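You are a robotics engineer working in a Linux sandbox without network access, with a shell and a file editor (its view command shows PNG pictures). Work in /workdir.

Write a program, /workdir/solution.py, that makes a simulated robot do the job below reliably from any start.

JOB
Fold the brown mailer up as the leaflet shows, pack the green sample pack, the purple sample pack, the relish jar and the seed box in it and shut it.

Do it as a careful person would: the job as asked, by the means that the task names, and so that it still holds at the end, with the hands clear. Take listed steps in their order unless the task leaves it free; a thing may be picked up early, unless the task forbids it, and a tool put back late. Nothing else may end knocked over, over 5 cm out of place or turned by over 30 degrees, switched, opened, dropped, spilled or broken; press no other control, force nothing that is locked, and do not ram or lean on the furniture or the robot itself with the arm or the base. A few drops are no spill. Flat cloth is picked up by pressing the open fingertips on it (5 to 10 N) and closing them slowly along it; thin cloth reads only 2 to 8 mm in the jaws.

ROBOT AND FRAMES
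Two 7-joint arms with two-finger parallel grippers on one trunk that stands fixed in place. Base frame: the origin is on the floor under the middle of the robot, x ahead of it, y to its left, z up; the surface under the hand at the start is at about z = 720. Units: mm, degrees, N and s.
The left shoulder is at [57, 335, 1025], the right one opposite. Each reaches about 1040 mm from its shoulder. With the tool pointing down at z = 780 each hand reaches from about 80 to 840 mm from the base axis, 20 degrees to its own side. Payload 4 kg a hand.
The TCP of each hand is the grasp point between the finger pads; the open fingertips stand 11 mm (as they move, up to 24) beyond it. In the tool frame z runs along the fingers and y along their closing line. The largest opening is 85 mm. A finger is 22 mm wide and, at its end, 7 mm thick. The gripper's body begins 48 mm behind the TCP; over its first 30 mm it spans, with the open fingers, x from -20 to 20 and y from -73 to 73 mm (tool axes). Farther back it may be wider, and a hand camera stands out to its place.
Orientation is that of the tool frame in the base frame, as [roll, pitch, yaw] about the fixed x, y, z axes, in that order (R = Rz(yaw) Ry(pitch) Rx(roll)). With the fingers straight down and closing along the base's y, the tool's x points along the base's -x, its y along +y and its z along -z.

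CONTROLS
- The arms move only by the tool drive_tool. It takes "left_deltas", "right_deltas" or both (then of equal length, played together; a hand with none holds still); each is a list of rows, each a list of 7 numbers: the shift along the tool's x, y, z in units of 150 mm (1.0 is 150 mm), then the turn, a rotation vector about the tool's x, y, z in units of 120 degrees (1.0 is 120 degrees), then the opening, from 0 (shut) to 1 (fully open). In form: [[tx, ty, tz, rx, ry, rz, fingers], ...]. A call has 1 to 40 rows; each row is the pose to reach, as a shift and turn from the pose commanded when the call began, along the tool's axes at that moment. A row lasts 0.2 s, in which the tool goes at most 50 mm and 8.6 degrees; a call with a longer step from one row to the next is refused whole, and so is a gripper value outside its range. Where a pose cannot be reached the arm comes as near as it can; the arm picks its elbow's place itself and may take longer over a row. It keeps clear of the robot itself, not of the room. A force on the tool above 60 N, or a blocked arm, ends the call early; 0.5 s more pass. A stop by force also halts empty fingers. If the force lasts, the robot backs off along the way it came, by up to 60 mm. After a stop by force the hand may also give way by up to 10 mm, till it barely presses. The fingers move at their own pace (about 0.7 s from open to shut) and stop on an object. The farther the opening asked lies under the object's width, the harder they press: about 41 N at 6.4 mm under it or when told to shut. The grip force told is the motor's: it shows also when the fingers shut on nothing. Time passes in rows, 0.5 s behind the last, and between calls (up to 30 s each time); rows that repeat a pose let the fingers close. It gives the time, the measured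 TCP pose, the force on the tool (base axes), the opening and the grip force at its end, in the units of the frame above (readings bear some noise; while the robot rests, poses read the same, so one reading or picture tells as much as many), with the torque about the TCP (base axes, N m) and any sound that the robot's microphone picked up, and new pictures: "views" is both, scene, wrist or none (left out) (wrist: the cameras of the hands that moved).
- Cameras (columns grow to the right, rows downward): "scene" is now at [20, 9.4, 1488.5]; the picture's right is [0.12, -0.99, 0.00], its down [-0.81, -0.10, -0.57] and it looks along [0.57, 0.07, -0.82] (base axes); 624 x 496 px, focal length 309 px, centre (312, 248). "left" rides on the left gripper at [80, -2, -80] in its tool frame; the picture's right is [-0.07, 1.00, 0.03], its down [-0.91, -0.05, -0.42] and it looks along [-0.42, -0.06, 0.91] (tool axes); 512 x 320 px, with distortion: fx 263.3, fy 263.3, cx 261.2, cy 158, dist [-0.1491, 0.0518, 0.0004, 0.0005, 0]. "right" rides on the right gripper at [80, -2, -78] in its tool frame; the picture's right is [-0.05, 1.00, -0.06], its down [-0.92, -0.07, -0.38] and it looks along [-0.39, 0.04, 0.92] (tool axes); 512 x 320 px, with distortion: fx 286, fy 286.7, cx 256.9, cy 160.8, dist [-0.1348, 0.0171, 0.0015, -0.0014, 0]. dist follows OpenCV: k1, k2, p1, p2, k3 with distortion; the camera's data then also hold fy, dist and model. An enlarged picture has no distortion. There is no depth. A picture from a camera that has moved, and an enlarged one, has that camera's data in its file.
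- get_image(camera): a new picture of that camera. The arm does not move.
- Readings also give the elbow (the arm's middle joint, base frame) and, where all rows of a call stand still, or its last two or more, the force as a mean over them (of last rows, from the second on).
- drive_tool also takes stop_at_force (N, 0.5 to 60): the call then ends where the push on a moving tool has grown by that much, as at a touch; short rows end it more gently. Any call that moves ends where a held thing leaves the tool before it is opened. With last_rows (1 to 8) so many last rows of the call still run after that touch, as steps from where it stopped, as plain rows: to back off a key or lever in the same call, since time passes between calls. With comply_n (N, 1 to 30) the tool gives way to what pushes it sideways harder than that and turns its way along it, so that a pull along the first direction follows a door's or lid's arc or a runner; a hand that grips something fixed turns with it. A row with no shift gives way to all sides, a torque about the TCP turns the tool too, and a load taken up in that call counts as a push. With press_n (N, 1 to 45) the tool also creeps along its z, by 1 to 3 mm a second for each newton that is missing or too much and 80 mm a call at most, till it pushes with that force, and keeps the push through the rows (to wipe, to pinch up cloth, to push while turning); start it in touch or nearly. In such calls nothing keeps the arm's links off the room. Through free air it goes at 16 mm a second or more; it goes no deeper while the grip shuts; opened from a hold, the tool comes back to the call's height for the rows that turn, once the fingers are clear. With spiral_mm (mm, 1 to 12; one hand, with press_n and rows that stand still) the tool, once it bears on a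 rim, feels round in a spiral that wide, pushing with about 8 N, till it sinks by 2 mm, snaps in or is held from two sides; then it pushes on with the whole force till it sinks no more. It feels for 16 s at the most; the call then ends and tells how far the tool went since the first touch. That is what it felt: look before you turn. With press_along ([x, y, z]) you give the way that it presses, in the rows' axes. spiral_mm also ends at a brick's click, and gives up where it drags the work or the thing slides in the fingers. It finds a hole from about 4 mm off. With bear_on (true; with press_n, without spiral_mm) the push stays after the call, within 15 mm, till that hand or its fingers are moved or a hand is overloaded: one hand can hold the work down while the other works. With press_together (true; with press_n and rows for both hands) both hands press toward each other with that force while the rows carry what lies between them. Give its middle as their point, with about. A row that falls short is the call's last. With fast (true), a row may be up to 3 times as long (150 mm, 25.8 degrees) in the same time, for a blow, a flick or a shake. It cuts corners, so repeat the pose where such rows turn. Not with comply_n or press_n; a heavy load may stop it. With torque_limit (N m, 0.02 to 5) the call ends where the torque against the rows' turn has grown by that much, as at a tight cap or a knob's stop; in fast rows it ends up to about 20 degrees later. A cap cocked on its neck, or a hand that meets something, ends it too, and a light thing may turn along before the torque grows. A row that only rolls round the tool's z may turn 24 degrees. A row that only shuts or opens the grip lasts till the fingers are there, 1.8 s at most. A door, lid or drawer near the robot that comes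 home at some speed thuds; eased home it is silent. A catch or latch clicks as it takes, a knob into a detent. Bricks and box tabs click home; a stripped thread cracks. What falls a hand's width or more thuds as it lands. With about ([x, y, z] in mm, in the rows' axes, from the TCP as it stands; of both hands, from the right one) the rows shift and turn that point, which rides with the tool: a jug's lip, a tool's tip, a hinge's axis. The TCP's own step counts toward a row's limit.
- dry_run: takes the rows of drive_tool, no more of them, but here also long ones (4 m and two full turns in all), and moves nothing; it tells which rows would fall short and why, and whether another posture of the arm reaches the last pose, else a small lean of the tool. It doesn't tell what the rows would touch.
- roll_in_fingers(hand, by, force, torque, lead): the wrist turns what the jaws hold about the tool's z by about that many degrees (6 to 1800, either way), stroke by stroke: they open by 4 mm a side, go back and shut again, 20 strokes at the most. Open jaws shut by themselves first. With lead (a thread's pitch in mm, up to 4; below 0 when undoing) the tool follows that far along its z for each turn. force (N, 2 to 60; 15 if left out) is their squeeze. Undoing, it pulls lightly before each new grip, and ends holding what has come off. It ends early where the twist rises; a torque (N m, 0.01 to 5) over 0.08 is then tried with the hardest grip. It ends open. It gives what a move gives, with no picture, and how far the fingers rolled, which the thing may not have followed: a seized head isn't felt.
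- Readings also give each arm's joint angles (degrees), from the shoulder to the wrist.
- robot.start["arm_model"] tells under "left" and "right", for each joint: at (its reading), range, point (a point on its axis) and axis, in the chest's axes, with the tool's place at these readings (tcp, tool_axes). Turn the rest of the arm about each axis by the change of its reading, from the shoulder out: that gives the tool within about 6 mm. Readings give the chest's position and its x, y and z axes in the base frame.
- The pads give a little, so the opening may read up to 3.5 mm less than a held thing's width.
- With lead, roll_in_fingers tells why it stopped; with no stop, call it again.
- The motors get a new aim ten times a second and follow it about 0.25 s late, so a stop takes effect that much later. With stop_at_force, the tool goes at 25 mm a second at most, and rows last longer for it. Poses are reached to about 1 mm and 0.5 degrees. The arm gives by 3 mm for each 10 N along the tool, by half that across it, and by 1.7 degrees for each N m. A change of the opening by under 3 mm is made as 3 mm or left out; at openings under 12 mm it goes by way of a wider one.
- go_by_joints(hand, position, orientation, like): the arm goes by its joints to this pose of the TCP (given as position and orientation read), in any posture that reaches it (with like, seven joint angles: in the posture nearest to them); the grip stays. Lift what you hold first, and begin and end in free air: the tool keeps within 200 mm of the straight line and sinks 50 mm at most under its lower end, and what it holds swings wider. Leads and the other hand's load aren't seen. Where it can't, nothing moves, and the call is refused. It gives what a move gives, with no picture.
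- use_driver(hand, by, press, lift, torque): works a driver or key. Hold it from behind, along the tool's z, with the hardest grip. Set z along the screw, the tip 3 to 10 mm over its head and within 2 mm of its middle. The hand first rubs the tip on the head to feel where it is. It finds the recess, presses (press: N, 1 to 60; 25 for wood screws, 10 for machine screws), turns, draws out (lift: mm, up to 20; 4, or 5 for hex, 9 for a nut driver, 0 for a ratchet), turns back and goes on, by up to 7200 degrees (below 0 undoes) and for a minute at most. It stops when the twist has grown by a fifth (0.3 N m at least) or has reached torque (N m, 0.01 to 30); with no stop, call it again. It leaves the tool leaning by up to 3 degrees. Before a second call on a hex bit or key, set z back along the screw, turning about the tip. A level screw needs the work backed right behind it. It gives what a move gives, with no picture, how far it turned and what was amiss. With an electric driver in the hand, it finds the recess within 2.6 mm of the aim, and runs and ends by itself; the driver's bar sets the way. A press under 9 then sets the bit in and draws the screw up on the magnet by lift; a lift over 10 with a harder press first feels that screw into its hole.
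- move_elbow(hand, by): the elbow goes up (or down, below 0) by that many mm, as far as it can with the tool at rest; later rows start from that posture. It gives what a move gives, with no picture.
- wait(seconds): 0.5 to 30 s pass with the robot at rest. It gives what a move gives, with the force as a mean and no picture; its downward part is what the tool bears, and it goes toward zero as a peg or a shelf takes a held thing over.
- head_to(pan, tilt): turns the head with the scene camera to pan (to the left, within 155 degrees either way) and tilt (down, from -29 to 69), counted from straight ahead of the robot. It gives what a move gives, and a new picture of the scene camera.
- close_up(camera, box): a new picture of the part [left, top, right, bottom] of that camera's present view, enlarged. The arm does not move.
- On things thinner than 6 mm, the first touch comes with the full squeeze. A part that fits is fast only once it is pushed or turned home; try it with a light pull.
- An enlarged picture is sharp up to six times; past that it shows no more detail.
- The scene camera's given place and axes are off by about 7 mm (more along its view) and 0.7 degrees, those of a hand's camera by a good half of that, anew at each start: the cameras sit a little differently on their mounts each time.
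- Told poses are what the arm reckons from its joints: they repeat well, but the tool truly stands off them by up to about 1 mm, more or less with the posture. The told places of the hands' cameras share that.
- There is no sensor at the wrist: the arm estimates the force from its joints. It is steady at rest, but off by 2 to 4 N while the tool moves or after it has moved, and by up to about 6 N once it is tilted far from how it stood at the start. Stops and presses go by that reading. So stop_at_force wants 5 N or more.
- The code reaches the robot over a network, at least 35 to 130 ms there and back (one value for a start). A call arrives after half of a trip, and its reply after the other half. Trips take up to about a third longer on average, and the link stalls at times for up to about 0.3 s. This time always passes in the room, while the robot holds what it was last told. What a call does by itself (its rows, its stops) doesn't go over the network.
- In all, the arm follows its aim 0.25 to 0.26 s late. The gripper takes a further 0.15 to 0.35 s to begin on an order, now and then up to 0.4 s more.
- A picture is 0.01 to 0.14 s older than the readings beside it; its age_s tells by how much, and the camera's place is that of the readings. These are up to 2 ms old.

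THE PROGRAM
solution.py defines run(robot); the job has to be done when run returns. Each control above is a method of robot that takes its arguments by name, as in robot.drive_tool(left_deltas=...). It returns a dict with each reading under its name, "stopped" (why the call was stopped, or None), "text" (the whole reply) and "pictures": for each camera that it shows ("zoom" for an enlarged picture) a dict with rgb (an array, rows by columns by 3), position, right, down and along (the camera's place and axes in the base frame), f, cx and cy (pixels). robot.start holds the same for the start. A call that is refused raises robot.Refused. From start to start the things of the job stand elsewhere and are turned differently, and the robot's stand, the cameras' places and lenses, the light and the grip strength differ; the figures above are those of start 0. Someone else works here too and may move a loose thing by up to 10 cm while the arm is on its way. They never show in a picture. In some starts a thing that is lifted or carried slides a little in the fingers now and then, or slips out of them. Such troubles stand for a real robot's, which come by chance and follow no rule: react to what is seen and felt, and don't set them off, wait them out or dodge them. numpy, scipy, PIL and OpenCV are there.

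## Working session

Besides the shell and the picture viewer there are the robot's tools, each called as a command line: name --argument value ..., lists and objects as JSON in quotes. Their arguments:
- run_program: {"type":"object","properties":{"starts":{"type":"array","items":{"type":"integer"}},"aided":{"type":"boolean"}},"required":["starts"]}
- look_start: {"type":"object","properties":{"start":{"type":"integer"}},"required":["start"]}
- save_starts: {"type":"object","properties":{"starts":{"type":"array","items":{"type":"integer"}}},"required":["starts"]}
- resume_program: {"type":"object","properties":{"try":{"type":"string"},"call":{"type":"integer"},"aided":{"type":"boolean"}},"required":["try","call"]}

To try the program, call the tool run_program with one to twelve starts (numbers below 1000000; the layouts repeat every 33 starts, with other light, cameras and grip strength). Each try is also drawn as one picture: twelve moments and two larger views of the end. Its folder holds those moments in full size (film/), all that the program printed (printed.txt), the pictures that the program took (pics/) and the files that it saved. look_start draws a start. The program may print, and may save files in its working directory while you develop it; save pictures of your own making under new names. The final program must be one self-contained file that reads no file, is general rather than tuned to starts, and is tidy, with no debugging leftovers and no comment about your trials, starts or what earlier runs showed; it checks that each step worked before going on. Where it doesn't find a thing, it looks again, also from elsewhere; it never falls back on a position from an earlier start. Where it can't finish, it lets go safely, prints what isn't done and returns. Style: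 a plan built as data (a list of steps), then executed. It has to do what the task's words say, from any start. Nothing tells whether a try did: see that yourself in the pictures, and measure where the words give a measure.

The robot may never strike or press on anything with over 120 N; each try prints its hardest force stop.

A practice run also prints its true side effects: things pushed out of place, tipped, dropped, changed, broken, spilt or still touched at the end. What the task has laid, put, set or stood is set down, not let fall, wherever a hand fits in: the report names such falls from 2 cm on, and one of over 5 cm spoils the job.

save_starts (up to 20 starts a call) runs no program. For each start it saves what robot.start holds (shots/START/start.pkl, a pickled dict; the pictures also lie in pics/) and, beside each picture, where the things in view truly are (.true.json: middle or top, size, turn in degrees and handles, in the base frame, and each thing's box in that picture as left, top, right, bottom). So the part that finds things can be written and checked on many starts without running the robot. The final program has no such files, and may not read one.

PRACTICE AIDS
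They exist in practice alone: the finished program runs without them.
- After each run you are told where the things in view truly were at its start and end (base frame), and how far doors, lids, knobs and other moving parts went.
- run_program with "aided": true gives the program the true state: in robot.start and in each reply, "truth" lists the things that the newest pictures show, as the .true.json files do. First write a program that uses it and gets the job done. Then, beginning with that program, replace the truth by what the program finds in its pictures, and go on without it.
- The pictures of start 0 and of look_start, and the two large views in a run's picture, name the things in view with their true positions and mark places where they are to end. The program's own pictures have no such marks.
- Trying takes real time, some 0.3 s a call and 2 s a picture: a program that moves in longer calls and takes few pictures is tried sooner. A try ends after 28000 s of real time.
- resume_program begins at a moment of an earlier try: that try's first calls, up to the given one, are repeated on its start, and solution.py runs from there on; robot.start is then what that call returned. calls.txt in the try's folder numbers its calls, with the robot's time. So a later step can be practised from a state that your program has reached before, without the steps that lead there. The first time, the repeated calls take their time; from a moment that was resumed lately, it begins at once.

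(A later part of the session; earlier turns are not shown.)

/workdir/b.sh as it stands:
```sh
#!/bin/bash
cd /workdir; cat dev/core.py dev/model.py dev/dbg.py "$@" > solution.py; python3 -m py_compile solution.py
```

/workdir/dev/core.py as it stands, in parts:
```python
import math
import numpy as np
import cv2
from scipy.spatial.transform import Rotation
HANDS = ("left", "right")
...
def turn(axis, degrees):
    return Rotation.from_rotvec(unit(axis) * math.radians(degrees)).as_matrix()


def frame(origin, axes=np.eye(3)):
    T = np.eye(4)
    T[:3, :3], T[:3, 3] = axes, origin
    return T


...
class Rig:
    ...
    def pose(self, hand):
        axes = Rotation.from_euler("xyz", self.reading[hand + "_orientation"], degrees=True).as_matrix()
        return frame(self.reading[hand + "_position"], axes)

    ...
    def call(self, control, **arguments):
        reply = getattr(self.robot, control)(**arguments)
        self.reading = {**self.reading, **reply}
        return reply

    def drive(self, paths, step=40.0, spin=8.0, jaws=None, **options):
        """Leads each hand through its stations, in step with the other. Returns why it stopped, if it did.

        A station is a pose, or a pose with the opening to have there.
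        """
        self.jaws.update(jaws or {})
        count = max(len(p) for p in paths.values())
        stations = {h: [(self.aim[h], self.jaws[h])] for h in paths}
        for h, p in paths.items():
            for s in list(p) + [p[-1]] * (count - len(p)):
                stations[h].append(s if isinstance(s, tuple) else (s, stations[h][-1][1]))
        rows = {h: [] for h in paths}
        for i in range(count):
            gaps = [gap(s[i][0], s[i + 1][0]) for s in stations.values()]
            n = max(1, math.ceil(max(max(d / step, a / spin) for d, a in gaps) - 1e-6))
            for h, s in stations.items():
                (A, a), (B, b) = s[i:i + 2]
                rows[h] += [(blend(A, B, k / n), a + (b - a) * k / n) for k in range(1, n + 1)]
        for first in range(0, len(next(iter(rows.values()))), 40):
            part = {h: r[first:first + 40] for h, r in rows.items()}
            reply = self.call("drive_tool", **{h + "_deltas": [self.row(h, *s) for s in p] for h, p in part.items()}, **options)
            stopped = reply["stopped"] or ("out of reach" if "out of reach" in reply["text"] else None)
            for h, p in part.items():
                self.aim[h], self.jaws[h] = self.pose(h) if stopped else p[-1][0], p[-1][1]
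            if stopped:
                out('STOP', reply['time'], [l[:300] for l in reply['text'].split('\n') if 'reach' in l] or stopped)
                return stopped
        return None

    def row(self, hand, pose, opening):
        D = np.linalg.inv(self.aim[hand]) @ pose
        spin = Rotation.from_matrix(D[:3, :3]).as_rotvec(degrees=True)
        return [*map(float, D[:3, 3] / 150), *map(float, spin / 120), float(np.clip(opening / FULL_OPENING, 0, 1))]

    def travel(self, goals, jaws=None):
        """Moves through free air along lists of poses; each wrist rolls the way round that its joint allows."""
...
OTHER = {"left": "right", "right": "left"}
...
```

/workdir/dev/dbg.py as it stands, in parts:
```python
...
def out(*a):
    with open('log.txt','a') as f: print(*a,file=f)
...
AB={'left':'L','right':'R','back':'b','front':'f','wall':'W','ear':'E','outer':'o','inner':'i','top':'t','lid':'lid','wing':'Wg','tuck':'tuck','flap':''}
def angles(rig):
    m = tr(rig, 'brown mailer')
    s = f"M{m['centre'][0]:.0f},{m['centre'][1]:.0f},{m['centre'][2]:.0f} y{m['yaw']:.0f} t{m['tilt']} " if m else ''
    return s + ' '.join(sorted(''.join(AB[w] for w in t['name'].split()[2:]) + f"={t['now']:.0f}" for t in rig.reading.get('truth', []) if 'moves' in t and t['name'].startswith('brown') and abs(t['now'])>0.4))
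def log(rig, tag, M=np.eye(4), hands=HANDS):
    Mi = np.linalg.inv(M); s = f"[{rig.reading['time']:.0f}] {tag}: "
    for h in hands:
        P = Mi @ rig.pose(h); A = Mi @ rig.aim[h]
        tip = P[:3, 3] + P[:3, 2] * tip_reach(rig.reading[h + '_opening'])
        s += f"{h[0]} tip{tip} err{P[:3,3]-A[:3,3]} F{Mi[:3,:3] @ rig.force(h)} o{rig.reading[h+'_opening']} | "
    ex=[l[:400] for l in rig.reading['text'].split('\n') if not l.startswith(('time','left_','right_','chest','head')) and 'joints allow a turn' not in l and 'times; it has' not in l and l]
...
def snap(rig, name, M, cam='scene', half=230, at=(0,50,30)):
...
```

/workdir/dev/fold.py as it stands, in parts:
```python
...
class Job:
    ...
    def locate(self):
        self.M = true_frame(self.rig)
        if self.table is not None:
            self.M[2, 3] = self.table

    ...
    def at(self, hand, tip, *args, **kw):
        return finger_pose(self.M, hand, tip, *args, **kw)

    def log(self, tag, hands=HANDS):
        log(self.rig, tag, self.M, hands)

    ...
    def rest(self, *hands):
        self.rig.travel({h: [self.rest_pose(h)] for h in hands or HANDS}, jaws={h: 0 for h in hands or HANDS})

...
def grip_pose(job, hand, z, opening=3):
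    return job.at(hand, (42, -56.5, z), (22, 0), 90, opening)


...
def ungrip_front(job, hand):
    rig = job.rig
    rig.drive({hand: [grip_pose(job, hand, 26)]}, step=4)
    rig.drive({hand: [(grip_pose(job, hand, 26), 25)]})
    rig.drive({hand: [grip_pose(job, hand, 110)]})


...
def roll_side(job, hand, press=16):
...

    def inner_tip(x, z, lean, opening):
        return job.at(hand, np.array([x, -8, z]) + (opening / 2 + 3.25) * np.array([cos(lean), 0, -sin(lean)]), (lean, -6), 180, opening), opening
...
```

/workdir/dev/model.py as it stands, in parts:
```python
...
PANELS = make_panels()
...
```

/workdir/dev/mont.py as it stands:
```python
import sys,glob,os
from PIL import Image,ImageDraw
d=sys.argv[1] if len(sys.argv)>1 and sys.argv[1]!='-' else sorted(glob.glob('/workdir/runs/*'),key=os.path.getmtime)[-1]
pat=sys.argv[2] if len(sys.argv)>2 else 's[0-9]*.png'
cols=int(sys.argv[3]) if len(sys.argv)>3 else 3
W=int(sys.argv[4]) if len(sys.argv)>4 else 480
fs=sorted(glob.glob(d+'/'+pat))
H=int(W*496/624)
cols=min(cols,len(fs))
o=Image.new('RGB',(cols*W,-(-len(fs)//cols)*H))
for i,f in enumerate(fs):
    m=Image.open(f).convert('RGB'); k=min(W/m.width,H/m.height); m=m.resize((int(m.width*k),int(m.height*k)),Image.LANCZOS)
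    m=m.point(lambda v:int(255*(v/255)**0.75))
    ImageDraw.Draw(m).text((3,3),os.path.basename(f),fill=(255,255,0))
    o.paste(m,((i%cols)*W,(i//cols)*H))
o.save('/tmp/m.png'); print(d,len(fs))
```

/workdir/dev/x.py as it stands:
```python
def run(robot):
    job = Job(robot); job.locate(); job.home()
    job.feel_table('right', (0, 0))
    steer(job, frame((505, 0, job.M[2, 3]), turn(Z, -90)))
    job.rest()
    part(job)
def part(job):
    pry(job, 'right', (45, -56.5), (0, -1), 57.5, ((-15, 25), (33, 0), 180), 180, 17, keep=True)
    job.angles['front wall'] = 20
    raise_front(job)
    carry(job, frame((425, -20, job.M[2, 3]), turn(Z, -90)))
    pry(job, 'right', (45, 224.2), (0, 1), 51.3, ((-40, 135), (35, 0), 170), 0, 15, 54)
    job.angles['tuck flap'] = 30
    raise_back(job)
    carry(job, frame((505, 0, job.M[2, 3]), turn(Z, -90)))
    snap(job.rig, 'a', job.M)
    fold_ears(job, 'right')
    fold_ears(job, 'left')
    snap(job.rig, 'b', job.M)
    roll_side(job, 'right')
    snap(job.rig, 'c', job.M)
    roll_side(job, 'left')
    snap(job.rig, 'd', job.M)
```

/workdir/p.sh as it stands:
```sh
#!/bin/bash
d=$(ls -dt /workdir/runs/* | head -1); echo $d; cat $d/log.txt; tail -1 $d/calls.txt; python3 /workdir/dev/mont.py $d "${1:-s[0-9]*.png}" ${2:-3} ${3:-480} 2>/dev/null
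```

```bash
cd /workdir && ./p.sh "s[0-9]*.png" 2 640 | cut -c1-330
```

```text
/workdir/runs/024_start2
left [-45.0, 32.6, -77.4, 103.2, 33.5, 72.2, 68.3] [209.1, 493.9, 1383.1] 4.5
right [-44.6, 32.6, -77.2, 103.0, 33.7, 72.4, 68.3] [210.0, -493.0, 1382.8] 9.0
STOP 14.8 stopped in row 9 (right hand): the force on the tool changed by as much as was asked; the commanded pose now lies on the row's line, as far along as the tool got
table 720.7382323260719 720.0 [0.  0.7 2.1]
[22] steered: l tip[-154.   -88.3    0.4] err[-0.2 -0.4  0.4] F[ 0.1  0.9 -2.3] o0.0 | r tip[ -9.5 282.7  -0.3] err[-1.2 -1.6 -0.3] F[ 0.5 -2.2  4.9] o0.0 | M499,1,722 y-92 t0  
[32] push: l tip[16.  26.7  3.5] err[ 0.6 11.3 18.5] F[-0.3  9.8 29. ] o0.0 | r tip[  43.8 -123.3    0.1] err[ -1.3 -14.7   2.6] F[  3.8 -22.9  13.3] o0.0 | M500,-1,722 y-92 t0  
[36] lifted: r tip[  44.8 -101.7   42.4] err[ -0.3 -10.1   1.7] F[  2.9 -18.4  11.2] o0.0 | M504,-1,722 y-91 t0 fW=47 
[38] pried: M504,-1,722 y-91 t0 fW=19 
[45] top: l tip[16.2 29.6  3.4] err[ 0.9  4.2 18.5] F[-3.9  0.7 29.7] o0.0 | r tip[ 51.9 -19.   25.1] err[-2.8 -5.   8.2] F[  0.6 -11.4  17.5] o0.0 | M505,-2,722 y-90 t0 LfE=-30 RfE=-30 fW=148 
[52] top: r tip[ 52.  -16.1  20.1] err[-2.8 -2.1  3.3] F[-2.6 -5.3  7.9] o0.0 | M505,-2,722 y-90 t0 LfE=-61 RfE=-61 fW=156 
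[57] front: M501,0,722 y-90 t0 LfE=-32 RfE=-32 fW=92 
[69] carried: M425,-20,722 y-90 t0 LfE=-32 RfE=-32 fW=90 
[78] push: l tip[ 45.2 136.7   4.1] err[ 4.9 -7.1 18. ] F[ -2.  -14.   28.9] o0.0 | r tip[ 49.2 286.    3.8] err[ 4.2 13.5  6.3] F[-1.2 22.   1.6] o0.0 | M425,-22,722 y-91 t0 fW=90 tuck=4 
[83] lifted: r tip[ 48.1 256.1  48.1] err[3.1 5.2 6.6] F[2.6 7.1 8.2] o0.0 | M425,-22,722 y-91 t0 fW=90 tuck=66 
[86] pried: M423,-18,722 y-91 t0 fW=90 tuck=30 
[100] over: r tip[  9.5 -97.7 129.9] err[-0.5 -1.6 -1.1] F[-1.1  1.2  1.1] o0.0 | M422,-19,722 y-91 t0 LWt=0 LfE=-32 fW=90 lid=9 tuck=39 
[110] behind: l tip[-143.8  -25.     6.1] err[ 0.9 -0.2 16.7] F[-2.2 -1.2 40.2] o0.0 | r tip[ -1.1 149.7  40.5] err[-1.1 -0.3  0.5] F[-0.9  2.8  0.1] o0.0 | M422,-19,722 y-91 t0 LWt=0 LfE=-32 bW=70 lid=1 tuck=31 
[115] top: l tip[-143.5  -25.1    6.1] err[ 1.2 -0.2 16.7] F[-1.9 -0.4 39.7] o0.0 | r tip[-9.6 23.2 31.8] err[ 0.6  8.8 14.3] F[ 2.2 10.7 26.6] o0.0 | M421,-19,722 y-91 t0 LWt=0 LbE=-7 LfE=-32 RbE=-5 bW=141 fW=90 lid=1 
[122] top: r tip[-10.   18.4  25.3] err[0.1 4.1 7.8] F[ 1.5  7.1 15.3] o0.0 | M421,-19,722 y-91 t0 LbE=-33 LfE=-32 RbE=-33 bW=150 fW=90 lid=1 
[129] back: M420,-17,722 y-91 t0 LbE=-14 LfE=-32 RbE=-14 fW=90 lid=1 
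[143] carried: M505,1,722 y-90 t0 LfE=-32 RbE=-14 RfE=-32 bW=86 fW=90 lid=1 tuck=31 
[150] gripped: l tip[-41.8 -56.2  26. ] err[0.2 0.2 8. ] F[-2.7 -2.8 16.5] o2.9 | M505,1,722 y-90 t0 LbE=-14 LfE=-32 RfE=-32 bW=86 fW=90 lid=1 
[158] ear top: r tip[59.1 38.7 25.5] err[-1.  -0.6 -0.6] F[-1.6  0.8  0.6] o0.0 | M506,0,722 y-90 t0 LfE=-32 RbE=160 RfE=-32 bW=76 fW=90 lid=1 
[160] ear held: r tip[99.2 20.  25. ] err[-0.2 -0.1 -1. ] F[-1.3  0.7  0.7] o0.0 | M506,0,722 y-90 t0 LfE=-32 RbE=94 RfE=-32 bW=76 fW=90 
[170] ear: M506,0,722 y-90 t0 LfE=-32 RbE=83 RfE=-32 fW=90 
[177] ear top: r tip[ 60.3 -37.5  25.3] err[-0.4 -0.1 -0.7] F[0.7 2.2 1.2] o0.0 | M507,1,722 y-90 t0 LfE=-32 RbE=82 RfE=172 bW=76 fW=89 
[179] ear held: r tip[100.8 -20.9  25.5] err[-0.2 -0.8 -0.5] F[-0.3  1.2  0.4] o0.0 | M507,1,722 y-90 t0 LfE=-32 RbE=82 RfE=96 fW=90 
[189] ear: M507,1,722 y-90 t0 LfE=-32 RbE=82 RfE=89 fW=90 
[199] gripped: r tip[ 41.6 -56.9  24.8] err[-0.4 -0.3  6.8] F[ 2.1 -3.9 17.9] o2.9 | M505,2,722 y-90 t0 LfE=-32 RbE=82 RfE=89 bW=76 fW=90 lid=1 
[207] ear top: l tip[-59.9  39.   26.6] err[ 0.3 -0.4  0.6] F[ 1.2 -0.6 -0.9] o0.0 | M505,2,722 y-90 t0 LbE=160 LfE=-32 RbE=82 RfE=89 bW=74 fW=90 
[209] ear held: l tip[-100.6   20.3   26.5] err[-1.1  0.2  0.5] F[2.  1.9 0.6] o0.0 | M505,2,722 y-90 t0 LbE=92 LfE=-32 RbE=82 RfE=89 fW=90 
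[219] ear: M505,3,722 y-90 t0 LbE=82 LfE=-32 RbE=82 RfE=89 fW=90 
[226] ear top: l tip[-61.3 -37.6  26.3] err[-0.7 -0.2  0.3] F[1.6 2.5 0.5] o0.0 | M507,2,722 y-90 t0 LbE=82 LfE=172 RbE=82 RfE=89 bW=74 fW=90 
[228] ear held: l tip[-101.   -20.4   25.7] err[-0.  -0.3 -0.3] F[3.5 0.4 0.2] o0.0 | M507,2,722 y-90 t0 LbE=82 LfE=97 RbE=82 RfE=89 fW=90 
[238] ear: M507,2,722 y-90 t0 LbE=82 LfE=89 RbE=82 RfE=89 fW=90 
[248] gripped: l tip[-41.7 -56.9  25.9] err[ 0.2 -0.5  7.9] F[-0.3 -2.7 17.7] o2.9 | M505,1,722 y-90 t0 LbE=82 LfE=89 RfE=89 bW=75 fW=90 lid=1 
[253] push: l tip[-40.  -55.   25.8] err[-9.3  1.4  7.8] F[-17.9  -1.4  20.9] o2.9 | r tip[232.8 -28.    0.2] err[16.4  1.   2.7] F[25.  -2.9 13.2] o0.0 | M506,-1,722 y-90 t0 LbE=82 LfE=89 RfE=89 bW=75 fW=90 
[258] lifted: r tip[196.9 -27.6  54.1] err[4.7 1.3 7.7] F[ 9.2 -3.6 23. ] o0.0 | M507,-1,722 y-90 t0 LbE=82 LfE=89 RbE=82 RfE=89 RiW=67 fW=90 
[259] pried: M507,-1,722 y-90 t0 LbE=82 LfE=89 RWt=1 RfE=89 RiW=31 bW=75 fW=90 
[262] roll: r tip[215.8  -7.7  11.5] err[0.6 0.2 0. ] F[ 1.2 -0.4  1.1] o0.0 | M506,-1,722 y-90 t0 LbE=82 LfE=89 RWt=2 RbE=82 RfE=89 RiW=40 fW=90 
[264] roll: r tip[200.9  -8.6  36.6] err[-0.3 -0.7 -0.9] F[-0.1 -0.7 -1.3] o0.0 | M506,-1,722 y-90 t0 LbE=82 LfE=89 RWt=6 RbE=82 RfE=89 RiW=46 RoW=10 fW=90 
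[265] roll: r tip[179.2  -7.6  55.9] err[-0.   0.4 -1.2] F[ 2.  -0.9 -0.1] o0.0 | M506,-1,722 y-90 t0 LbE=82 LfE=89 RWt=8 RbE=82 RfE=89 RiW=54 RoW=19 fW=90 
[267] roll: r tip[153.1  -8.3  73.5] err[-0.8 -0.4 -0.9] F[ 0.8 -0.  -0.4] o0.0 | M507,-1,722 y-90 t0 LbE=82 LfE=89 RWt=10 RbE=82 RfE=89 RiW=57 RoW=35 fW=90 
[268] roll: r tip[132.1  -8.   83.3] err[-0.4 -0.2 -0.8] F[ 2.  -0.4  0. ] o0.0 | M507,-1,722 y-90 t0 LbE=82 LfE=89 RWt=9 RbE=82 RfE=89 RiW=54 RoW=51 fW=90 
[270] roll: r tip[121.3  -7.6  82.1] err[-0.5  0.3 -0.6] F[ 0.4 -0.8  0.9] o25.0 | M507,0,722 y-90 t0 LbE=82 LfE=89 RWt=8 RbE=82 RfE=89 RiW=51 RoW=67 fW=90 
[271] roll: r tip[107.2  -8.6  75.8] err[-1.3 -0.7 -0.8] F[-1.7 -0.3  1.8] o48.3 | M507,0,722 y-90 t0 LbE=82 LfE=89 RWt=8 RbE=87 RfE=89 RiW=51 RoW=82 fW=90 
[272] roll: r tip[85.1 -8.9 69.5] err[-0.9 -1.  -0.6] F[-0.3  0.5  1.6] o48.3 | M507,0,722 y-90 t0 LbE=82 LfE=89 RWt=11 RbE=91 RfE=90 RiW=58 RoW=90 fW=90 
[274] roll: r tip[80.5 -8.9 57.9] err[ 0.5 -0.8 -0. ] F[ 1.5 -3.5  3.8] o46.4 | M507,0,722 y-90 t0 LbE=82 LfE=89 RWt=14 RbE=91 RfE=90 RiW=74 RoW=90 fW=90 
[276] roll: r tip[80.7 -7.9 46. ] err[1.3 0.2 0.4] F[ 3.2 -1.4  5.4] o42.2 | M507,0,722 y-90 t0 LbE=82 LfE=89 RWt=12 RbE=91 RfE=92 RiW=99 RoW=90 fW=90 
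[277] roll: r tip[83.4 -8.  36.3] err[ 0.8 -0.   0.4] F[1.  0.1 2.7] o35.5 | M507,0,722 y-90 t0 LbE=82 LfE=89 RWt=10 RbE=91 RfE=92 RiW=121 RoW=90 fW=90 
[278] roll: r tip[86.1 -8.  32.3] err[-2.1 -0.   5.1] F[-0.8 -2.1 13.7] o30.7 | M507,0,722 y-90 t0 LbE=82 LfE=89 RWt=21 RbE=90 RfE=90 RiW=122 RoW=90 fW=90 
[280] roll: r tip[87.8 -7.8 30.8] err[-6.9  0.1  8.7] F[-6.  -3.3 18.4] o27.5 | M507,0,722 y-90 t0 LbE=82 LfE=89 RWt=30 RbE=89 RfE=90 RiW=118 RoW=90 fW=90 
[281] squeezed: l tip[-40.7 -55.2  25.8] err[1.1 1.1 7.7] F[-0.1  0.6 15.7] o2.9 | r tip[88.8 -7.8 29.7] err[-5.9  0.1  7.7] F[-5.4 -3.7 16. ] o25.6 | M507,0,722 y-90 t0 LbE=82 LfE=89 RWt=35 RbE=89 RfE=90 RiW=117 RoW=90 fW=90 
[287] opened: r tip[93.3 -7.7 27.9] err[-1.7  0.2  5.6] F[-3.4 -1.   3. ] o30.7 | M507,0,722 y-90 t0 LbE=82 LfE=89 RWt=37 RbE=90 RfE=90 RiW=118 RoW=90 fW=90 
[292] side: M505,1,722 y-90 t0 LbE=82 LfE=89 RWt=22 RbE=83 RfE=89 RiW=69 RoW=51 fW=90 lid=1 
[299] gripped: r tip[ 40.9 -56.9  24.6] err[-1.2 -0.5  6.6] F[ 1.3 -3.4 16.4] o2.9 | M505,2,722 y-90 t0 LfE=89 RWt=22 RbE=83 RfE=89 RiW=69 RoW=51 bW=79 fW=90 lid=1 
[304] push: l tip[-232.7  -29.2   -0.2] err[-16.3  -0.1   2.3] F[-21.5  -0.1   6.8] o0.0 | r tip[ 39.1 -55.2  24.3] err[8.3 1.2 6.3] F[16.4 -3.  19.4] o2.9 | M507,3,722 y-90 t0 RWt=22 RbE=83 RfE=89 RiW=69 RoW=51 bW=79 fW=90 
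[308] lifted: l tip[-197.4  -28.8   53.6] err[-5.1  0.2  7.2] F[-10.   -1.6  16.2] o0.0 | M507,3,722 y-90 t0 LfE=89 LiW=66 RWt=22 RbE=83 RfE=89 RiW=69 RoW=51 fW=90 
[309] pried: M507,4,722 y-90 t0 LWt=1 LiW=30 RWt=22 RbE=83 RfE=89 RiW=69 RoW=51 bW=79 fW=89 
[312] roll: l tip[-216.2   -8.2   11.4] err[-0.9 -0.2 -0.1] F[-2.3  2.  -0.2] o0.0 | M507,4,722 y-90 t0 LWt=3 LfE=89 LiW=40 RWt=22 RbE=83 RfE=89 RiW=69 RoW=51 fW=90 
[314] roll: l tip[-201.8   -8.8   37.6] err[-0.5 -0.8  0.1] F[ 0.   1.7 -1.1] o0.0 | M507,4,722 y-90 t0 LWt=6 LfE=89 LiW=46 LoW=10 RWt=22 RbE=83 RfE=89 RiW=69 RoW=51 fW=90 
[316] roll: l tip[-179.9   -8.5   56.7] err[-0.7 -0.5 -0.4] F[ 0.8 -0.1 -3.1] o0.0 | M507,4,722 y-90 t0 LWt=9 LfE=89 LiW=54 LoW=18 RWt=22 RbE=83 RfE=89 RiW=69 RoW=51 fW=90 
[317] roll: l tip[-155.4   -8.6   74.5] err[-1.4 -0.6  0.1] F[-0.6 -0.4  1.2] o0.0 | M507,3,722 y-90 t0 LWt=10 LbE=82 LfE=89 LiW=57 LoW=34 RWt=22 RfE=89 RiW=69 RoW=51 fW=90 
[319] roll: l tip[-132.3   -8.2   84.1] err[ 0.2 -0.2  0. ] F[0.9 1.7 0. ] o0.0 | M507,3,722 y-90 t0 LWt=10 LbE=82 LfE=89 LiW=56 LoW=48 RfE=89 RiW=69 RoW=51 fW=90 
[320] roll: l tip[-122.4   -8.3   82.9] err[-0.5 -0.3  0.3] F[0.  3.5 1.1] o25.0 | M507,3,722 y-90 t0 LWt=9 LbE=82 LfE=89 LiW=54 LoW=64 RfE=89 RiW=69 RoW=51 fW=90 
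[322] roll: l tip[-108.3   -8.4   75.8] err[ 0.1 -0.4 -0.7] F[-0.6  2.2  2.5] o48.0 | M507,3,722 y-90 t0 LWt=8 LbE=87 LfE=89 LiW=54 LoW=79 RfE=89 RiW=69 RoW=51 fW=90 
[323] roll: l tip[-85.9  -8.5  68.9] err[ 0.1 -0.5 -1.1] F[-0.2  1.6 -0.1] o47.7 | M507,3,722 y-90 t0 LWt=11 LbE=90 LfE=90 LiW=58 LoW=90 RfE=89 RiW=69 RoW=51 fW=90 
[325] roll: l tip[-80.8  -8.4  57.2] err[-0.8 -0.4 -0.7] F[-0.2  3.2  1. ] o46.1 | M507,3,722 y-90 t0 LWt=13 LbE=90 LfE=90 LiW=76 LoW=90 RfE=89 RiW=69 RoW=51 fW=90 
STOP 326.9 stopped in row 2 (left hand): the held thing left the tool; the commanded pose is now the measured one
[327] roll: l tip[-80.4  -8.7  46.1] err[0. 0. 0.] F[1.7 1.6 0.2] o42.9 | M507,2,722 y-90 t0 LWt=11 LbE=90 LfE=90 LiW=99 LoW=90 RWt=22 RfE=89 RiW=69 RoW=51 fW=90 ['stopped in row 2 (left hand): the held thing left the tool; the commanded pose is now the measured one']
[329] roll: l tip[-83.3  -7.5  36.4] err[-0.7  0.6  0.7] F[-1.   0.1  1. ] o33.9 | M508,2,722 y-90 t0 LWt=10 LbE=90 LfE=90 LiW=122 LoW=90 RWt=22 RfE=89 RiW=69 RoW=51 fW=89 
[330] roll: l tip[-90.3  -7.1  29.9] err[-1.7  0.8  3.3] F[-2.5  0.   8.3] o19.5 | M508,2,722 y-90 t0 LWt=33 LbE=90 LfE=91 LiW=126 LoW=90 RWt=22 RfE=89 RiW=69 RoW=51 fW=89 
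[332] roll: l tip[-93.6  -7.   27. ] err[1.3 0.8 5.4] F[ 0.9 -0.1 14.3] o13.1 | M508,1,722 y-90 t0 LWt=48 LbE=90 LfE=90 LiW=124 LoW=90 RWt=22 RfE=89 RiW=69 RoW=51 fW=89 
[333] squeezed: l tip[-95.6  -6.9  25.8] err[-0.5  1.   4.2] F[-0.6  0.1  9.8] o9.3 | r tip[ 40.4 -54.6  24.4] err[-1.5  1.7  6.4] F[0.8 0.7 1.8] o3.2 | M508,1,722 y-90 t0 LWt=56 LbE=90 LfE=90 LiW=123 LoW=90 RWt=22 RfE=89 RiW=69 RoW=51 fW=90 
[339] opened: l tip[-95.9  -7.4  26.3] err[-0.8  0.6  4. ] F[ 2.   1.8 -0.1] o30.1 | M507,3,722 y-90 t0 LWt=48 LbE=89 LfE=90 LiW=112 LoW=89 RWt=22 RfE=89 RiW=69 RoW=51 fW=89 
[343] side: M507,2,722 y-90 t0 LWt=31 LbE=82 LfE=89 LiW=70 LoW=52 RfE=89 RiW=69 fW=85 lid=1 
149 345.3 s close_up
/workdir/runs/024_start2 4
```

View /tmp/m.png

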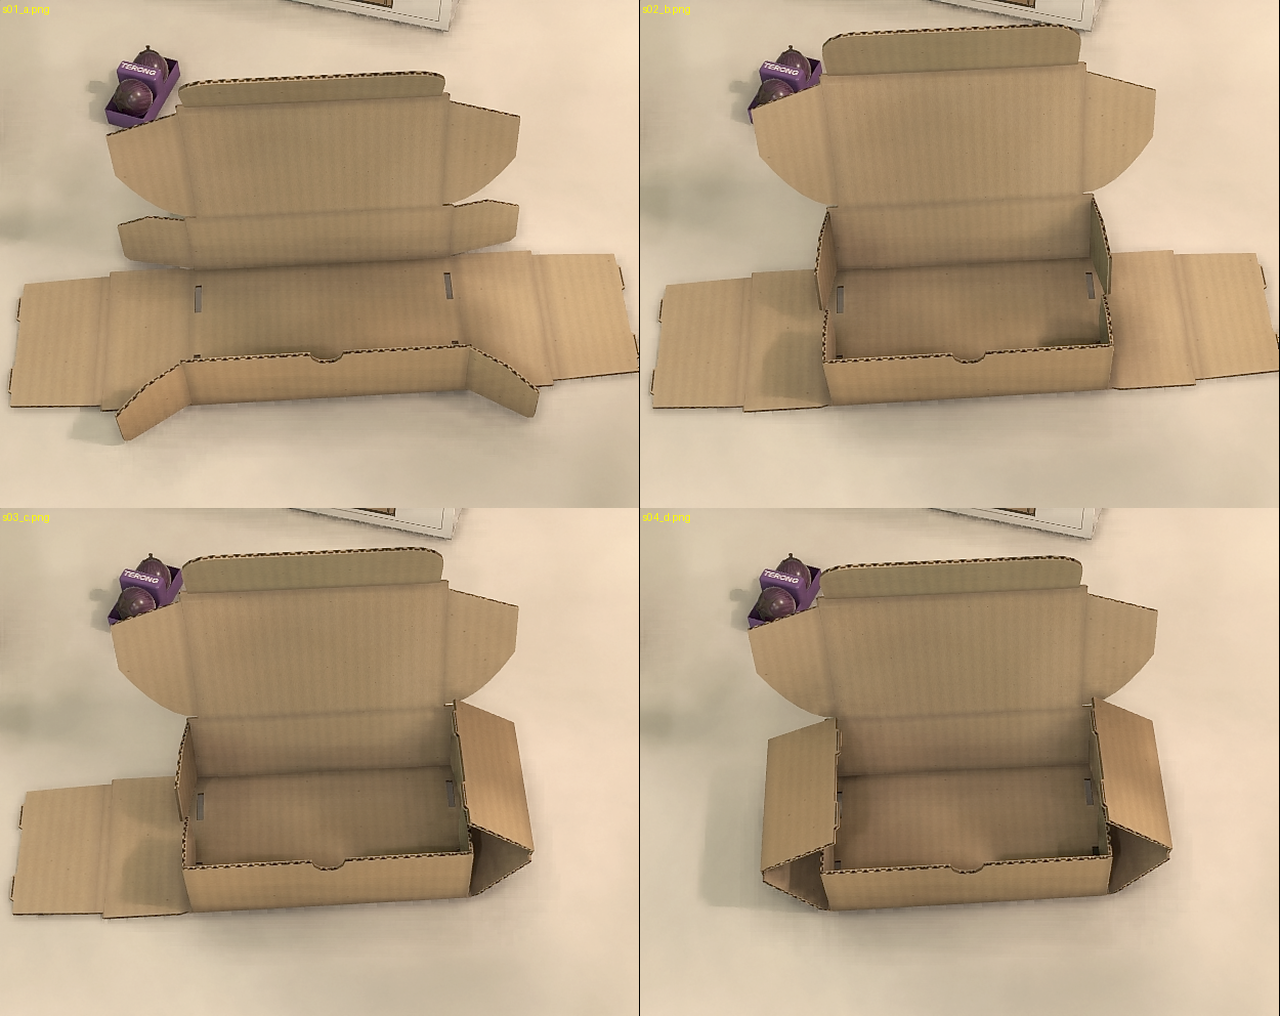

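```bash
cd /workdir
grep -n "close_up" runs/024_start2/calls.txt; cat dev/fake.py | head -100; cat /tmp/f.py
```

```text
52:52 145.2 s close_up
87:87 243.4 s close_up
118:118 293.8 s close_up
149:149 345.3 s close_up
"""kinematic stand-in for the robot: reports joint margins and clearances per call"""
import sys, pickle, inspect, numpy as np
from scipy.spatial.transform import Rotation as R
from scipy.spatial import cKDTree
sys.path.insert(0,'/workdir')
import solution as S
S.out=lambda *a: print(*a) if a and a[0]=='STOP' else None
S.log=lambda *a,**k:None; S.snap=lambda *a,**k:None
st=pickle.load(open('/workdir/shots/2/start.pkl','rb'))
def box(x0,x1,y0,y1,d0,d1,s=5):
    g=[np.linspace(a,b,max(2,int(abs(b-a)/s)+1)) for a,b in ((x0,x1),(y0,y1),(d0,d1))]
    P=np.stack(np.meshgrid(*g,indexing='ij'),-1); m=np.ones(P.shape[:3],bool); m[1:-1,1:-1,1:-1]=False
    return P[m]
def cyl(r,d0,d1): return np.array([(r*np.cos(a),r*np.sin(a),d) for d in np.arange(d0,d1,8) for a in np.linspace(0,6.28,28)])
_c={}
def cloud(o):
    o=round(o/3)*3
    if o in _c: return _c[o]
    b=S.tip_reach(0)-S.tip_reach(o); h=o/2
    tip=[box(-11,11,h,h+6.5,b,b+6,3),box(-11,11,h,h+12.5,b+8,b+37,4)]
    body=[box(-13 if d<60 else -17,13 if d<60 else 17,h if d<70 else 0,np.interp(d,(38+b,46+b,85),(h+12.5,h+30,62)),d,d+1) for d in np.arange(40+b,86,4)]
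    body+=[box(-20,20,0,np.interp(d,(90,125),(62,40)),d,d+1,8) for d in range(90,125,8)]
    mir=lambda L:np.vstack(L+[p*[1,-1,1] for p in L])
    body=np.vstack([mir(body),box(-55,-20,-18,18,107,150,8),box(62,97,-13,13,105,140,7),box(20,70,-13,13,125,150,8),cyl(38,125,170),cyl(46,170,380),box(0,80,-48,48,165,195,10)])
    _c[o]=[p*[1,1,-1]+[0,0,S.tip_reach(0)] for p in (mir(tip),body)]
    return _c[o]
def panel_gap(name,T,P):
    q=S.apply(np.linalg.inv(T),P); o=np.array(S.PANELS[name][3],float); e=np.roll(o,-1,0)-o
    n=np.c_[e[:,1],-e[:,0]]/np.linalg.norm(e,axis=1)[:,None]
    a=(q[:,:2]@n.T-(o*n).sum(1)).max(1); b=abs(q[:,2]-1.5)-1.5
    return np.hypot(np.maximum(a,0),np.maximum(b,0)).min()
class Arm:
    def __init__(s,m):
        s.at=np.array(m['at']); s.p=np.array(m['point'])+[0,0,1025]; s.a=np.array(m['axis']); s.lim=np.array(m['range'])
        s.T=S.frame(np.array(m['tcp'])+[0,0,1025],R.from_matrix(np.array(m['tool_axes']).T).as_matrix()); s.q=s.at.copy()
    def fk(s):
        T=np.eye(4); P=[];A=[]
        for p,a,d in zip(s.p,s.a,s.q-s.at):
            P.append(S.apply(T,p)); A.append(T[:3,:3]@a); r=S.turn(a,d); T=T@S.frame(p-r@p,r)
        return T@s.T,np.array(P),np.array(A)
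    def ik(s,G,n=6):
        for _ in range(n):
            T,P,A=s.fk(); e=np.r_[(G-T)[:3,3]/300,R.from_matrix(G[:3,:3]@T[:3,:3].T).as_rotvec()]
            if abs(e).max()<2e-3: break
            J=np.c_[np.cross(A,T[:3,3]-P)/300,A].T
            s.q=s.q+np.clip(np.degrees(J.T@np.linalg.solve(J@J.T+1e-3*np.eye(6),e)),-15,15); s.q[3]=max(s.q[3],2)
        s.G=G
class Fake:
    class Refused(Exception): pass
    def __init__(s):
        s.arm={h:Arm(st['arm_model'][h]) for h in S.HANDS}; s.open={h:85 for h in S.HANDS}; s.t=0; s.job=None
        for a in s.arm.values(): a.G=a.T
        s.start={**st,**s.reply()}
    def reply(s):
        d={'stopped':None,'text':'','time':s.t}
        for h,a in s.arm.items():
            d.update({h+'_position':a.G[:3,3],h+'_orientation':R.from_matrix(a.G[:3,:3]).as_euler('xyz',degrees=True),h+'_opening':s.open[h],h+'_ft_force':[0,0,0],h+'_joint angles':a.q,h+'_elbow':0})
        return d
    def wait(s,seconds): s.t+=seconds; return s.reply()
    def go_by_joints(s,hand,position,orientation,like):
        s.arm[hand].q=np.array(like,float); s.arm[hand].ik(S.frame(position,R.from_euler('xyz',orientation,degrees=True).as_matrix()),40); return s.reply()
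    def drive_tool(s,**k):
        rows={h:k[h+'_deltas'] for h in S.HANDS if h+'_deltas' in k}; G0={h:s.arm[h].G for h in rows}; W={}; job=s.job
        def note(key,v,i):
            if key not in W or v<W[key][0]: W[key]=(v,i)
        F=S.panel_frames(job.angles); n=len(next(iter(rows.values())))
        for i in range(n):
            for h in rows:
                r=np.array(rows[h][i]); a=s.arm[h]; a.ik(G0[h]@S.frame(r[:3]*150,R.from_rotvec(r[3:6]*120,degrees=True).as_matrix())); s.open[h]=r[6]*85
                m=np.minimum(a.q-a.lim[:,0],a.lim[:,1]-a.q)
                for j in range(7):
                    if m[j]<8: note(f'{h[0]}J{j+1}',m[j],i)
                w=np.linalg.norm(S.apply(a.G,(0,0,-310))-a.p[1])
                if w>722: note(f'{h[0]}far',735-w,i)
            C={h:[S.apply(np.linalg.inv(job.M)@s.arm[h].G,c) for c in cloud(s.open[h])] for h in S.HANDS}
            d=cKDTree(np.vstack(C['left'])).query(np.vstack(C['right'])[::3],distance_upper_bound=40)[0].min()
            if d<30: note('hands',d,i)
            for h in rows:
                if C[h][1][:,2].min()<6: note(f'{h[0]}table',C[h][1][:,2].min(),i)
                for nm,T in F.items():
                    for part,c,lim in zip('TB',C[h],(3,6)):
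                        g=panel_gap(nm,T,c)
                        if g<lim: note(f"{h[0]}{part}:{''.join(S.AB.get(w,w) for w in nm.split())}",g,i)
        s.t+=n*.2+.5
        if W:
            f=[f'{x.function}:{x.lineno}' for x in inspect.stack(0) if x.filename.endswith('solution.py') and x.function not in('call','drive','travel','run')]
            print(f'{s.t:.0f}s','<'.join(f[:2]),f'n{n}',' '.join(f'{k}={v:.0f}@{i}' for k,(v,i) in W.items()))
        return s.reply()
def make(x=505,y=0,yaw=-90,**angles):
    f=Fake(); job=S.Job(f); f.job=job; job.M=S.frame((x,y,720),S.turn(S.Z,yaw)); job.locate=lambda *a,**k:None; job.angles={}
    job.home(); return job
import sys; sys.path.insert(0,'/workdir/dev')
from fake import *
job=make(505,0); job.rest(); S.part(job)
```

```bash
cd /workdir && python3 - <<'E'
import re
s=open('dev/core.py').read()
old=s[s.index("        for first in range(0, len(next(iter(rows.values()))), 40):"):s.index("    def row(self, hand, pose, opening):")]
new='''        first, total = 0, len(next(iter(rows.values())))
        while first < total:
            part = {h: r[first:first + 40] for h, r in rows.items()}
            reply = self.call("drive_tool", **{h + "_deltas": [self.row(h, *s) for s in p] for h, p in part.items()}, **options)
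            stopped = reply["stopped"] or ("out of reach" if "out of reach" in reply["text"] else None)
            for h, p in part.items():
                self.aim[h], self.jaws[h] = p[-1]
            if not stopped:
                first += 40
                continue
            self.aim.update({h: self.pose(h) for h in (HANDS if "measured" in stopped else part)})
            out('STOP', reply['time'], [l[:300] for l in reply['text'].split('\\n') if 'reach' in l] or stopped)
            if carrying or "left the tool" not in stopped:
                return stopped
            row = re.search(r"row (\\d+)", stopped)
            first = min(first + (int(row.group(1)) - 1 if row else 39), total - 1)
        return None

'''
s=s.replace(old,new).replace("jaws=None, **options):","jaws=None, carrying=False, **options):").replace("import math\n","import math\nimport re\n")
open('dev/core.py','w').write(s)
s=open('dev/fold.py').read()
i=s.index("    def inner_tip(x, z, lean, opening):")
s=s[:i]+'''    def closed(x, z, lean):
        return job.at(hand, (x, -8, z), (lean, -6), 180), 0
    def astride(inner, outer):
        (x, z), (dx, dz) = np.add(inner, outer) / 2, np.subtract(outer, inner)
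        opening = math.hypot(dx, dz)
        return job.at(hand, (x, -8, z), (math.degrees(math.atan2(-dz, dx)), -6), 180, opening), opening
    brace = job.M @ frame((0, -56.5, 0), turn(X, 3)) @ frame((0, 56.5, 0)) @ np.linalg.inv(job.M) @ grip_pose(job, OTHER[hand], 18)
    rig.travel({hand: [closed(243, 30, 10)[0], closed(235, 6, 10)[0]], OTHER[hand]: [brace]})
    for s in (closed(215, 12, 10), closed(201, 38, 10), closed(178, 56, 15), closed(148, 58, 25), closed(121, 66, 35),
              astride((92, 76), (108, 61)), astride((84, 74), (103, 56)), astride((79, 66), (101, 52)), astride((77, 58), (100, 47)),
              astride((78, 48), (100, 40)), astride((81, 38), (100, 34)), astride((85, 28), (100, 27)), astride((89, 18), (100, 18))):
        rig.drive({hand: [s], OTHER[hand]: [brace]}, step=6, spin=4)
        job.log('roll', [hand])
    snap(rig, 'w', job.M, OTHER[hand])
    rig.drive({hand: [(s[0], 0)]})
    job.log('squeezed')
    job.angles.update({f'{hand} {p}': 90 for p in ('outer wall', 'wall top', 'inner wall')})
    rig.drive({hand: [(s[0], 30)]})
    job.log('opened', [hand])
    rig.drive({hand: [job.at(hand, (95, -15, 100), (0, -6), 180)]})
    ungrip_front(job, OTHER[hand])
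    job.log('side', [])
    job.rest()
'''
open('dev/fold.py','w').write(s)
open('dev/x.py','w').write('''def run(robot):
    job = Job(robot); job.table = 720.74; job.locate()
    job.angles.update({k: 88 for k in PANELS if k.endswith(('ear', 'front wall', 'back wall'))})
    part(job)
def part(job):
    roll_side(job, 'right')
    snap(job.rig, 'c', job.M)
    roll_side(job, 'left')
    snap(job.rig, 'd', job.M)
''')
s=open('dev/dbg.py').read()
s=s.replace("    return s + ' '.join(sorted(","    now = sorted(").replace("and abs(t['now'])>0.4))\n","and abs(t['now'])>0.4)\n    new = [a for a in now if _seen.get(a.split('=')[0]) != a]\n    _seen.update({a.split('=')[0]: a for a in now})\n    if _seen.get('M') == s: s = ''\n    elif s: _seen['M'] = s\n    return s + ' '.join(new)\n").replace("def angles(rig):","_seen={}\ndef angles(rig):")
open('dev/dbg.py','w').write(s)
E
./b.sh dev/fold.py dev/x.py; grep -n -A8 "^def angles" dev/dbg.py
```

```text
16:def angles(rig):
17-    m = tr(rig, 'brown mailer')
18-    s = f"M{m['centre'][0]:.0f},{m['centre'][1]:.0f},{m['centre'][2]:.0f} y{m['yaw']:.0f} t{m['tilt']} " if m else ''
19-    now = sorted(''.join(AB[w] for w in t['name'].split()[2:]) + f"={t['now']:.0f}" for t in rig.reading.get('truth', []) if 'moves' in t and t['name'].startswith('brown') and abs(t['now'])>0.4)
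20-    new = [a for a in now if _seen.get(a.split('=')[0]) != a]
21-    _seen.update({a.split('=')[0]: a for a in now})
22-    if _seen.get('M') == s: s = ''
23-    elif s: _seen['M'] = s
24-    return s + ' '.join(new)
```

resume_program --try "runs/024_start2" --call 87 --aided true

```text
start 2: the program ran to its end; ended at 340 s after 66 calls; force stops 0; side effects: none; picture: runs/025_start2/film.png
truly, at the start (base frame, mm): brown mailer middle [462.0, -13.0, 722.0], turned -110.0 degrees; sample pack middle [705.0, -333.0, 738.0], turned -49.0 degrees; brown mailer inside top [466.0, -14.0, 723.0], turned -110.0 degrees; sample pack middle [737.0, 140.0, 738.0], turned -112.0 degrees; relish jar middle [702.0, 282.0, 738.0], turned -94.0 degrees; seed box middle [558.0, -293.0, 729.0], turned 107.0 degrees; brown mailer left inner wall middle [527.0, 168.0, 722.0], turned to 0.0 degrees (shut 90.0, open 0.0); brown mailer left wall top middle [516.0, 138.0, 722.0], turned to 0.0 degrees (shut 90.0, open 0.0); brown mailer left outer wall middle [505.0, 107.0, 722.0], turned to -0.0 degrees (shut 90.0, open 0.0); brown mailer left back ear middle [582.0, 72.0, 722.0], turned to 0.0 degrees (shut 90.0, open 0.0); brown mailer left front ear middle [423.0, 128.0, 722.0], turned to -0.0 degrees (shut 90.0, open 0.0); brown mailer left lid wing middle [659.0, 32.0, 722.0], turned to 0.0 degrees (shut 90.0, open 0.0); brown mailer right back ear middle [501.0, -154.0, 722.0], turned to 0.0 degrees (shut 90.0, open 0.0); brown mailer right lid wing middle [586.0, -172.0, 722.0], turned to 0.0 degrees (shut 90.0, open 0.0); brown mailer back wall middle [543.0, -42.0, 722.0], turned to -0.0 degrees (shut 90.0, open 0.0); brown mailer front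 wall middle [382.0, 16.0, 722.0], turned to 0.0 degrees (shut 90.0, open 0.0)
truly, at the end (base frame, mm): brown mailer middle [506.0, 2.0, 722.0], turned -90.0 degrees; sample pack middle [705.0, -333.0, 738.0], turned -49.0 degrees; brown mailer inside top [510.0, 2.0, 723.0], turned -90.0 degrees; sample pack middle [737.0, 140.0, 738.0], turned -112.0 degrees; relish jar middle [702.0, 282.0, 738.0], turned -94.0 degrees; seed box middle [558.0, -293.0, 729.0], turned 107.0 degrees; brown mailer left inner wall middle [507.0, 170.0, 764.0], turned to 64.1 degrees (shut 90.0, open 0.0); brown mailer right wall top middle [506.0, -135.0, 769.0], turned to 22.5 degrees (shut 90.0, open 0.0); brown mailer right inner wall middle [506.0, -113.0, 789.0], turned to 72.6 degrees (shut 90.0, open 0.0); brown mailer right lid wing middle [571.0, -107.0, 836.0], turned to 0.2 degrees (shut 90.0, open 0.0); brown mailer left lid wing middle [572.0, 110.0, 836.0], turned to 0.1 degrees (shut 90.0, open 0.0); brown mailer left wall top middle [507.0, 160.0, 735.0], turned to 1.0 degrees (shut 90.0, open 0.0); brown mailer right outer wall middle [506.0, -116.0, 744.0], turned to 49.4 degrees (shut 90.0, open 0.0); brown mailer right front ear middle [474.0, -94.0, 750.0], turned to 88.4 degrees (shut 90.0, open 0.0); brown mailer left outer wall middle [507.0, 129.0, 728.0], turned to 12.1 degrees (shut 90.0, open 0.0); brown mailer left front ear middle [475.0, 97.0, 750.0], turned to 89.2 degrees (shut 90.0, open 0.0)
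truly, parts that move: brown mailer left inner wall turns from 90 (shut) to 0 (open) degrees: 0 at the start, 0 to 115 on the way, 64.1 at the end; brown mailer left wall top turns from 90 (shut) to 0 (open) degrees: 0 at the start, 0 to 12.5 on the way, 1 at the end; brown mailer left outer wall turns from 90 (shut) to 0 (open) degrees: -0 at the start, -0.1 to 37.8 on the way, 12.1 at the end; brown mailer left back ear turns from 90 (shut) to 0 (open) degrees: 0 at the start, -32.7 to 159.5 on the way, 81.8 at the end; brown mailer left front ear turns from 90 (shut) to 0 (open) degrees: -0 at the start, -60.9 to 172 on the way, 89.2 at the end; brown mailer left lid wing turns from 90 (shut) to 0 (open) degrees: 0 at the start, 0 to 0.1 on the way, 0.1 at the end; brown mailer right back ear turns from 90 (shut) to 0 (open) degrees: 0 at the start, -32.7 to 160.2 on the way, 82.7 at the end; brown mailer right lid wing turns from 90 (shut) to 0 (open) degrees: 0 at the start, 0 to 0.2 on the way, 0.2 at the end
```

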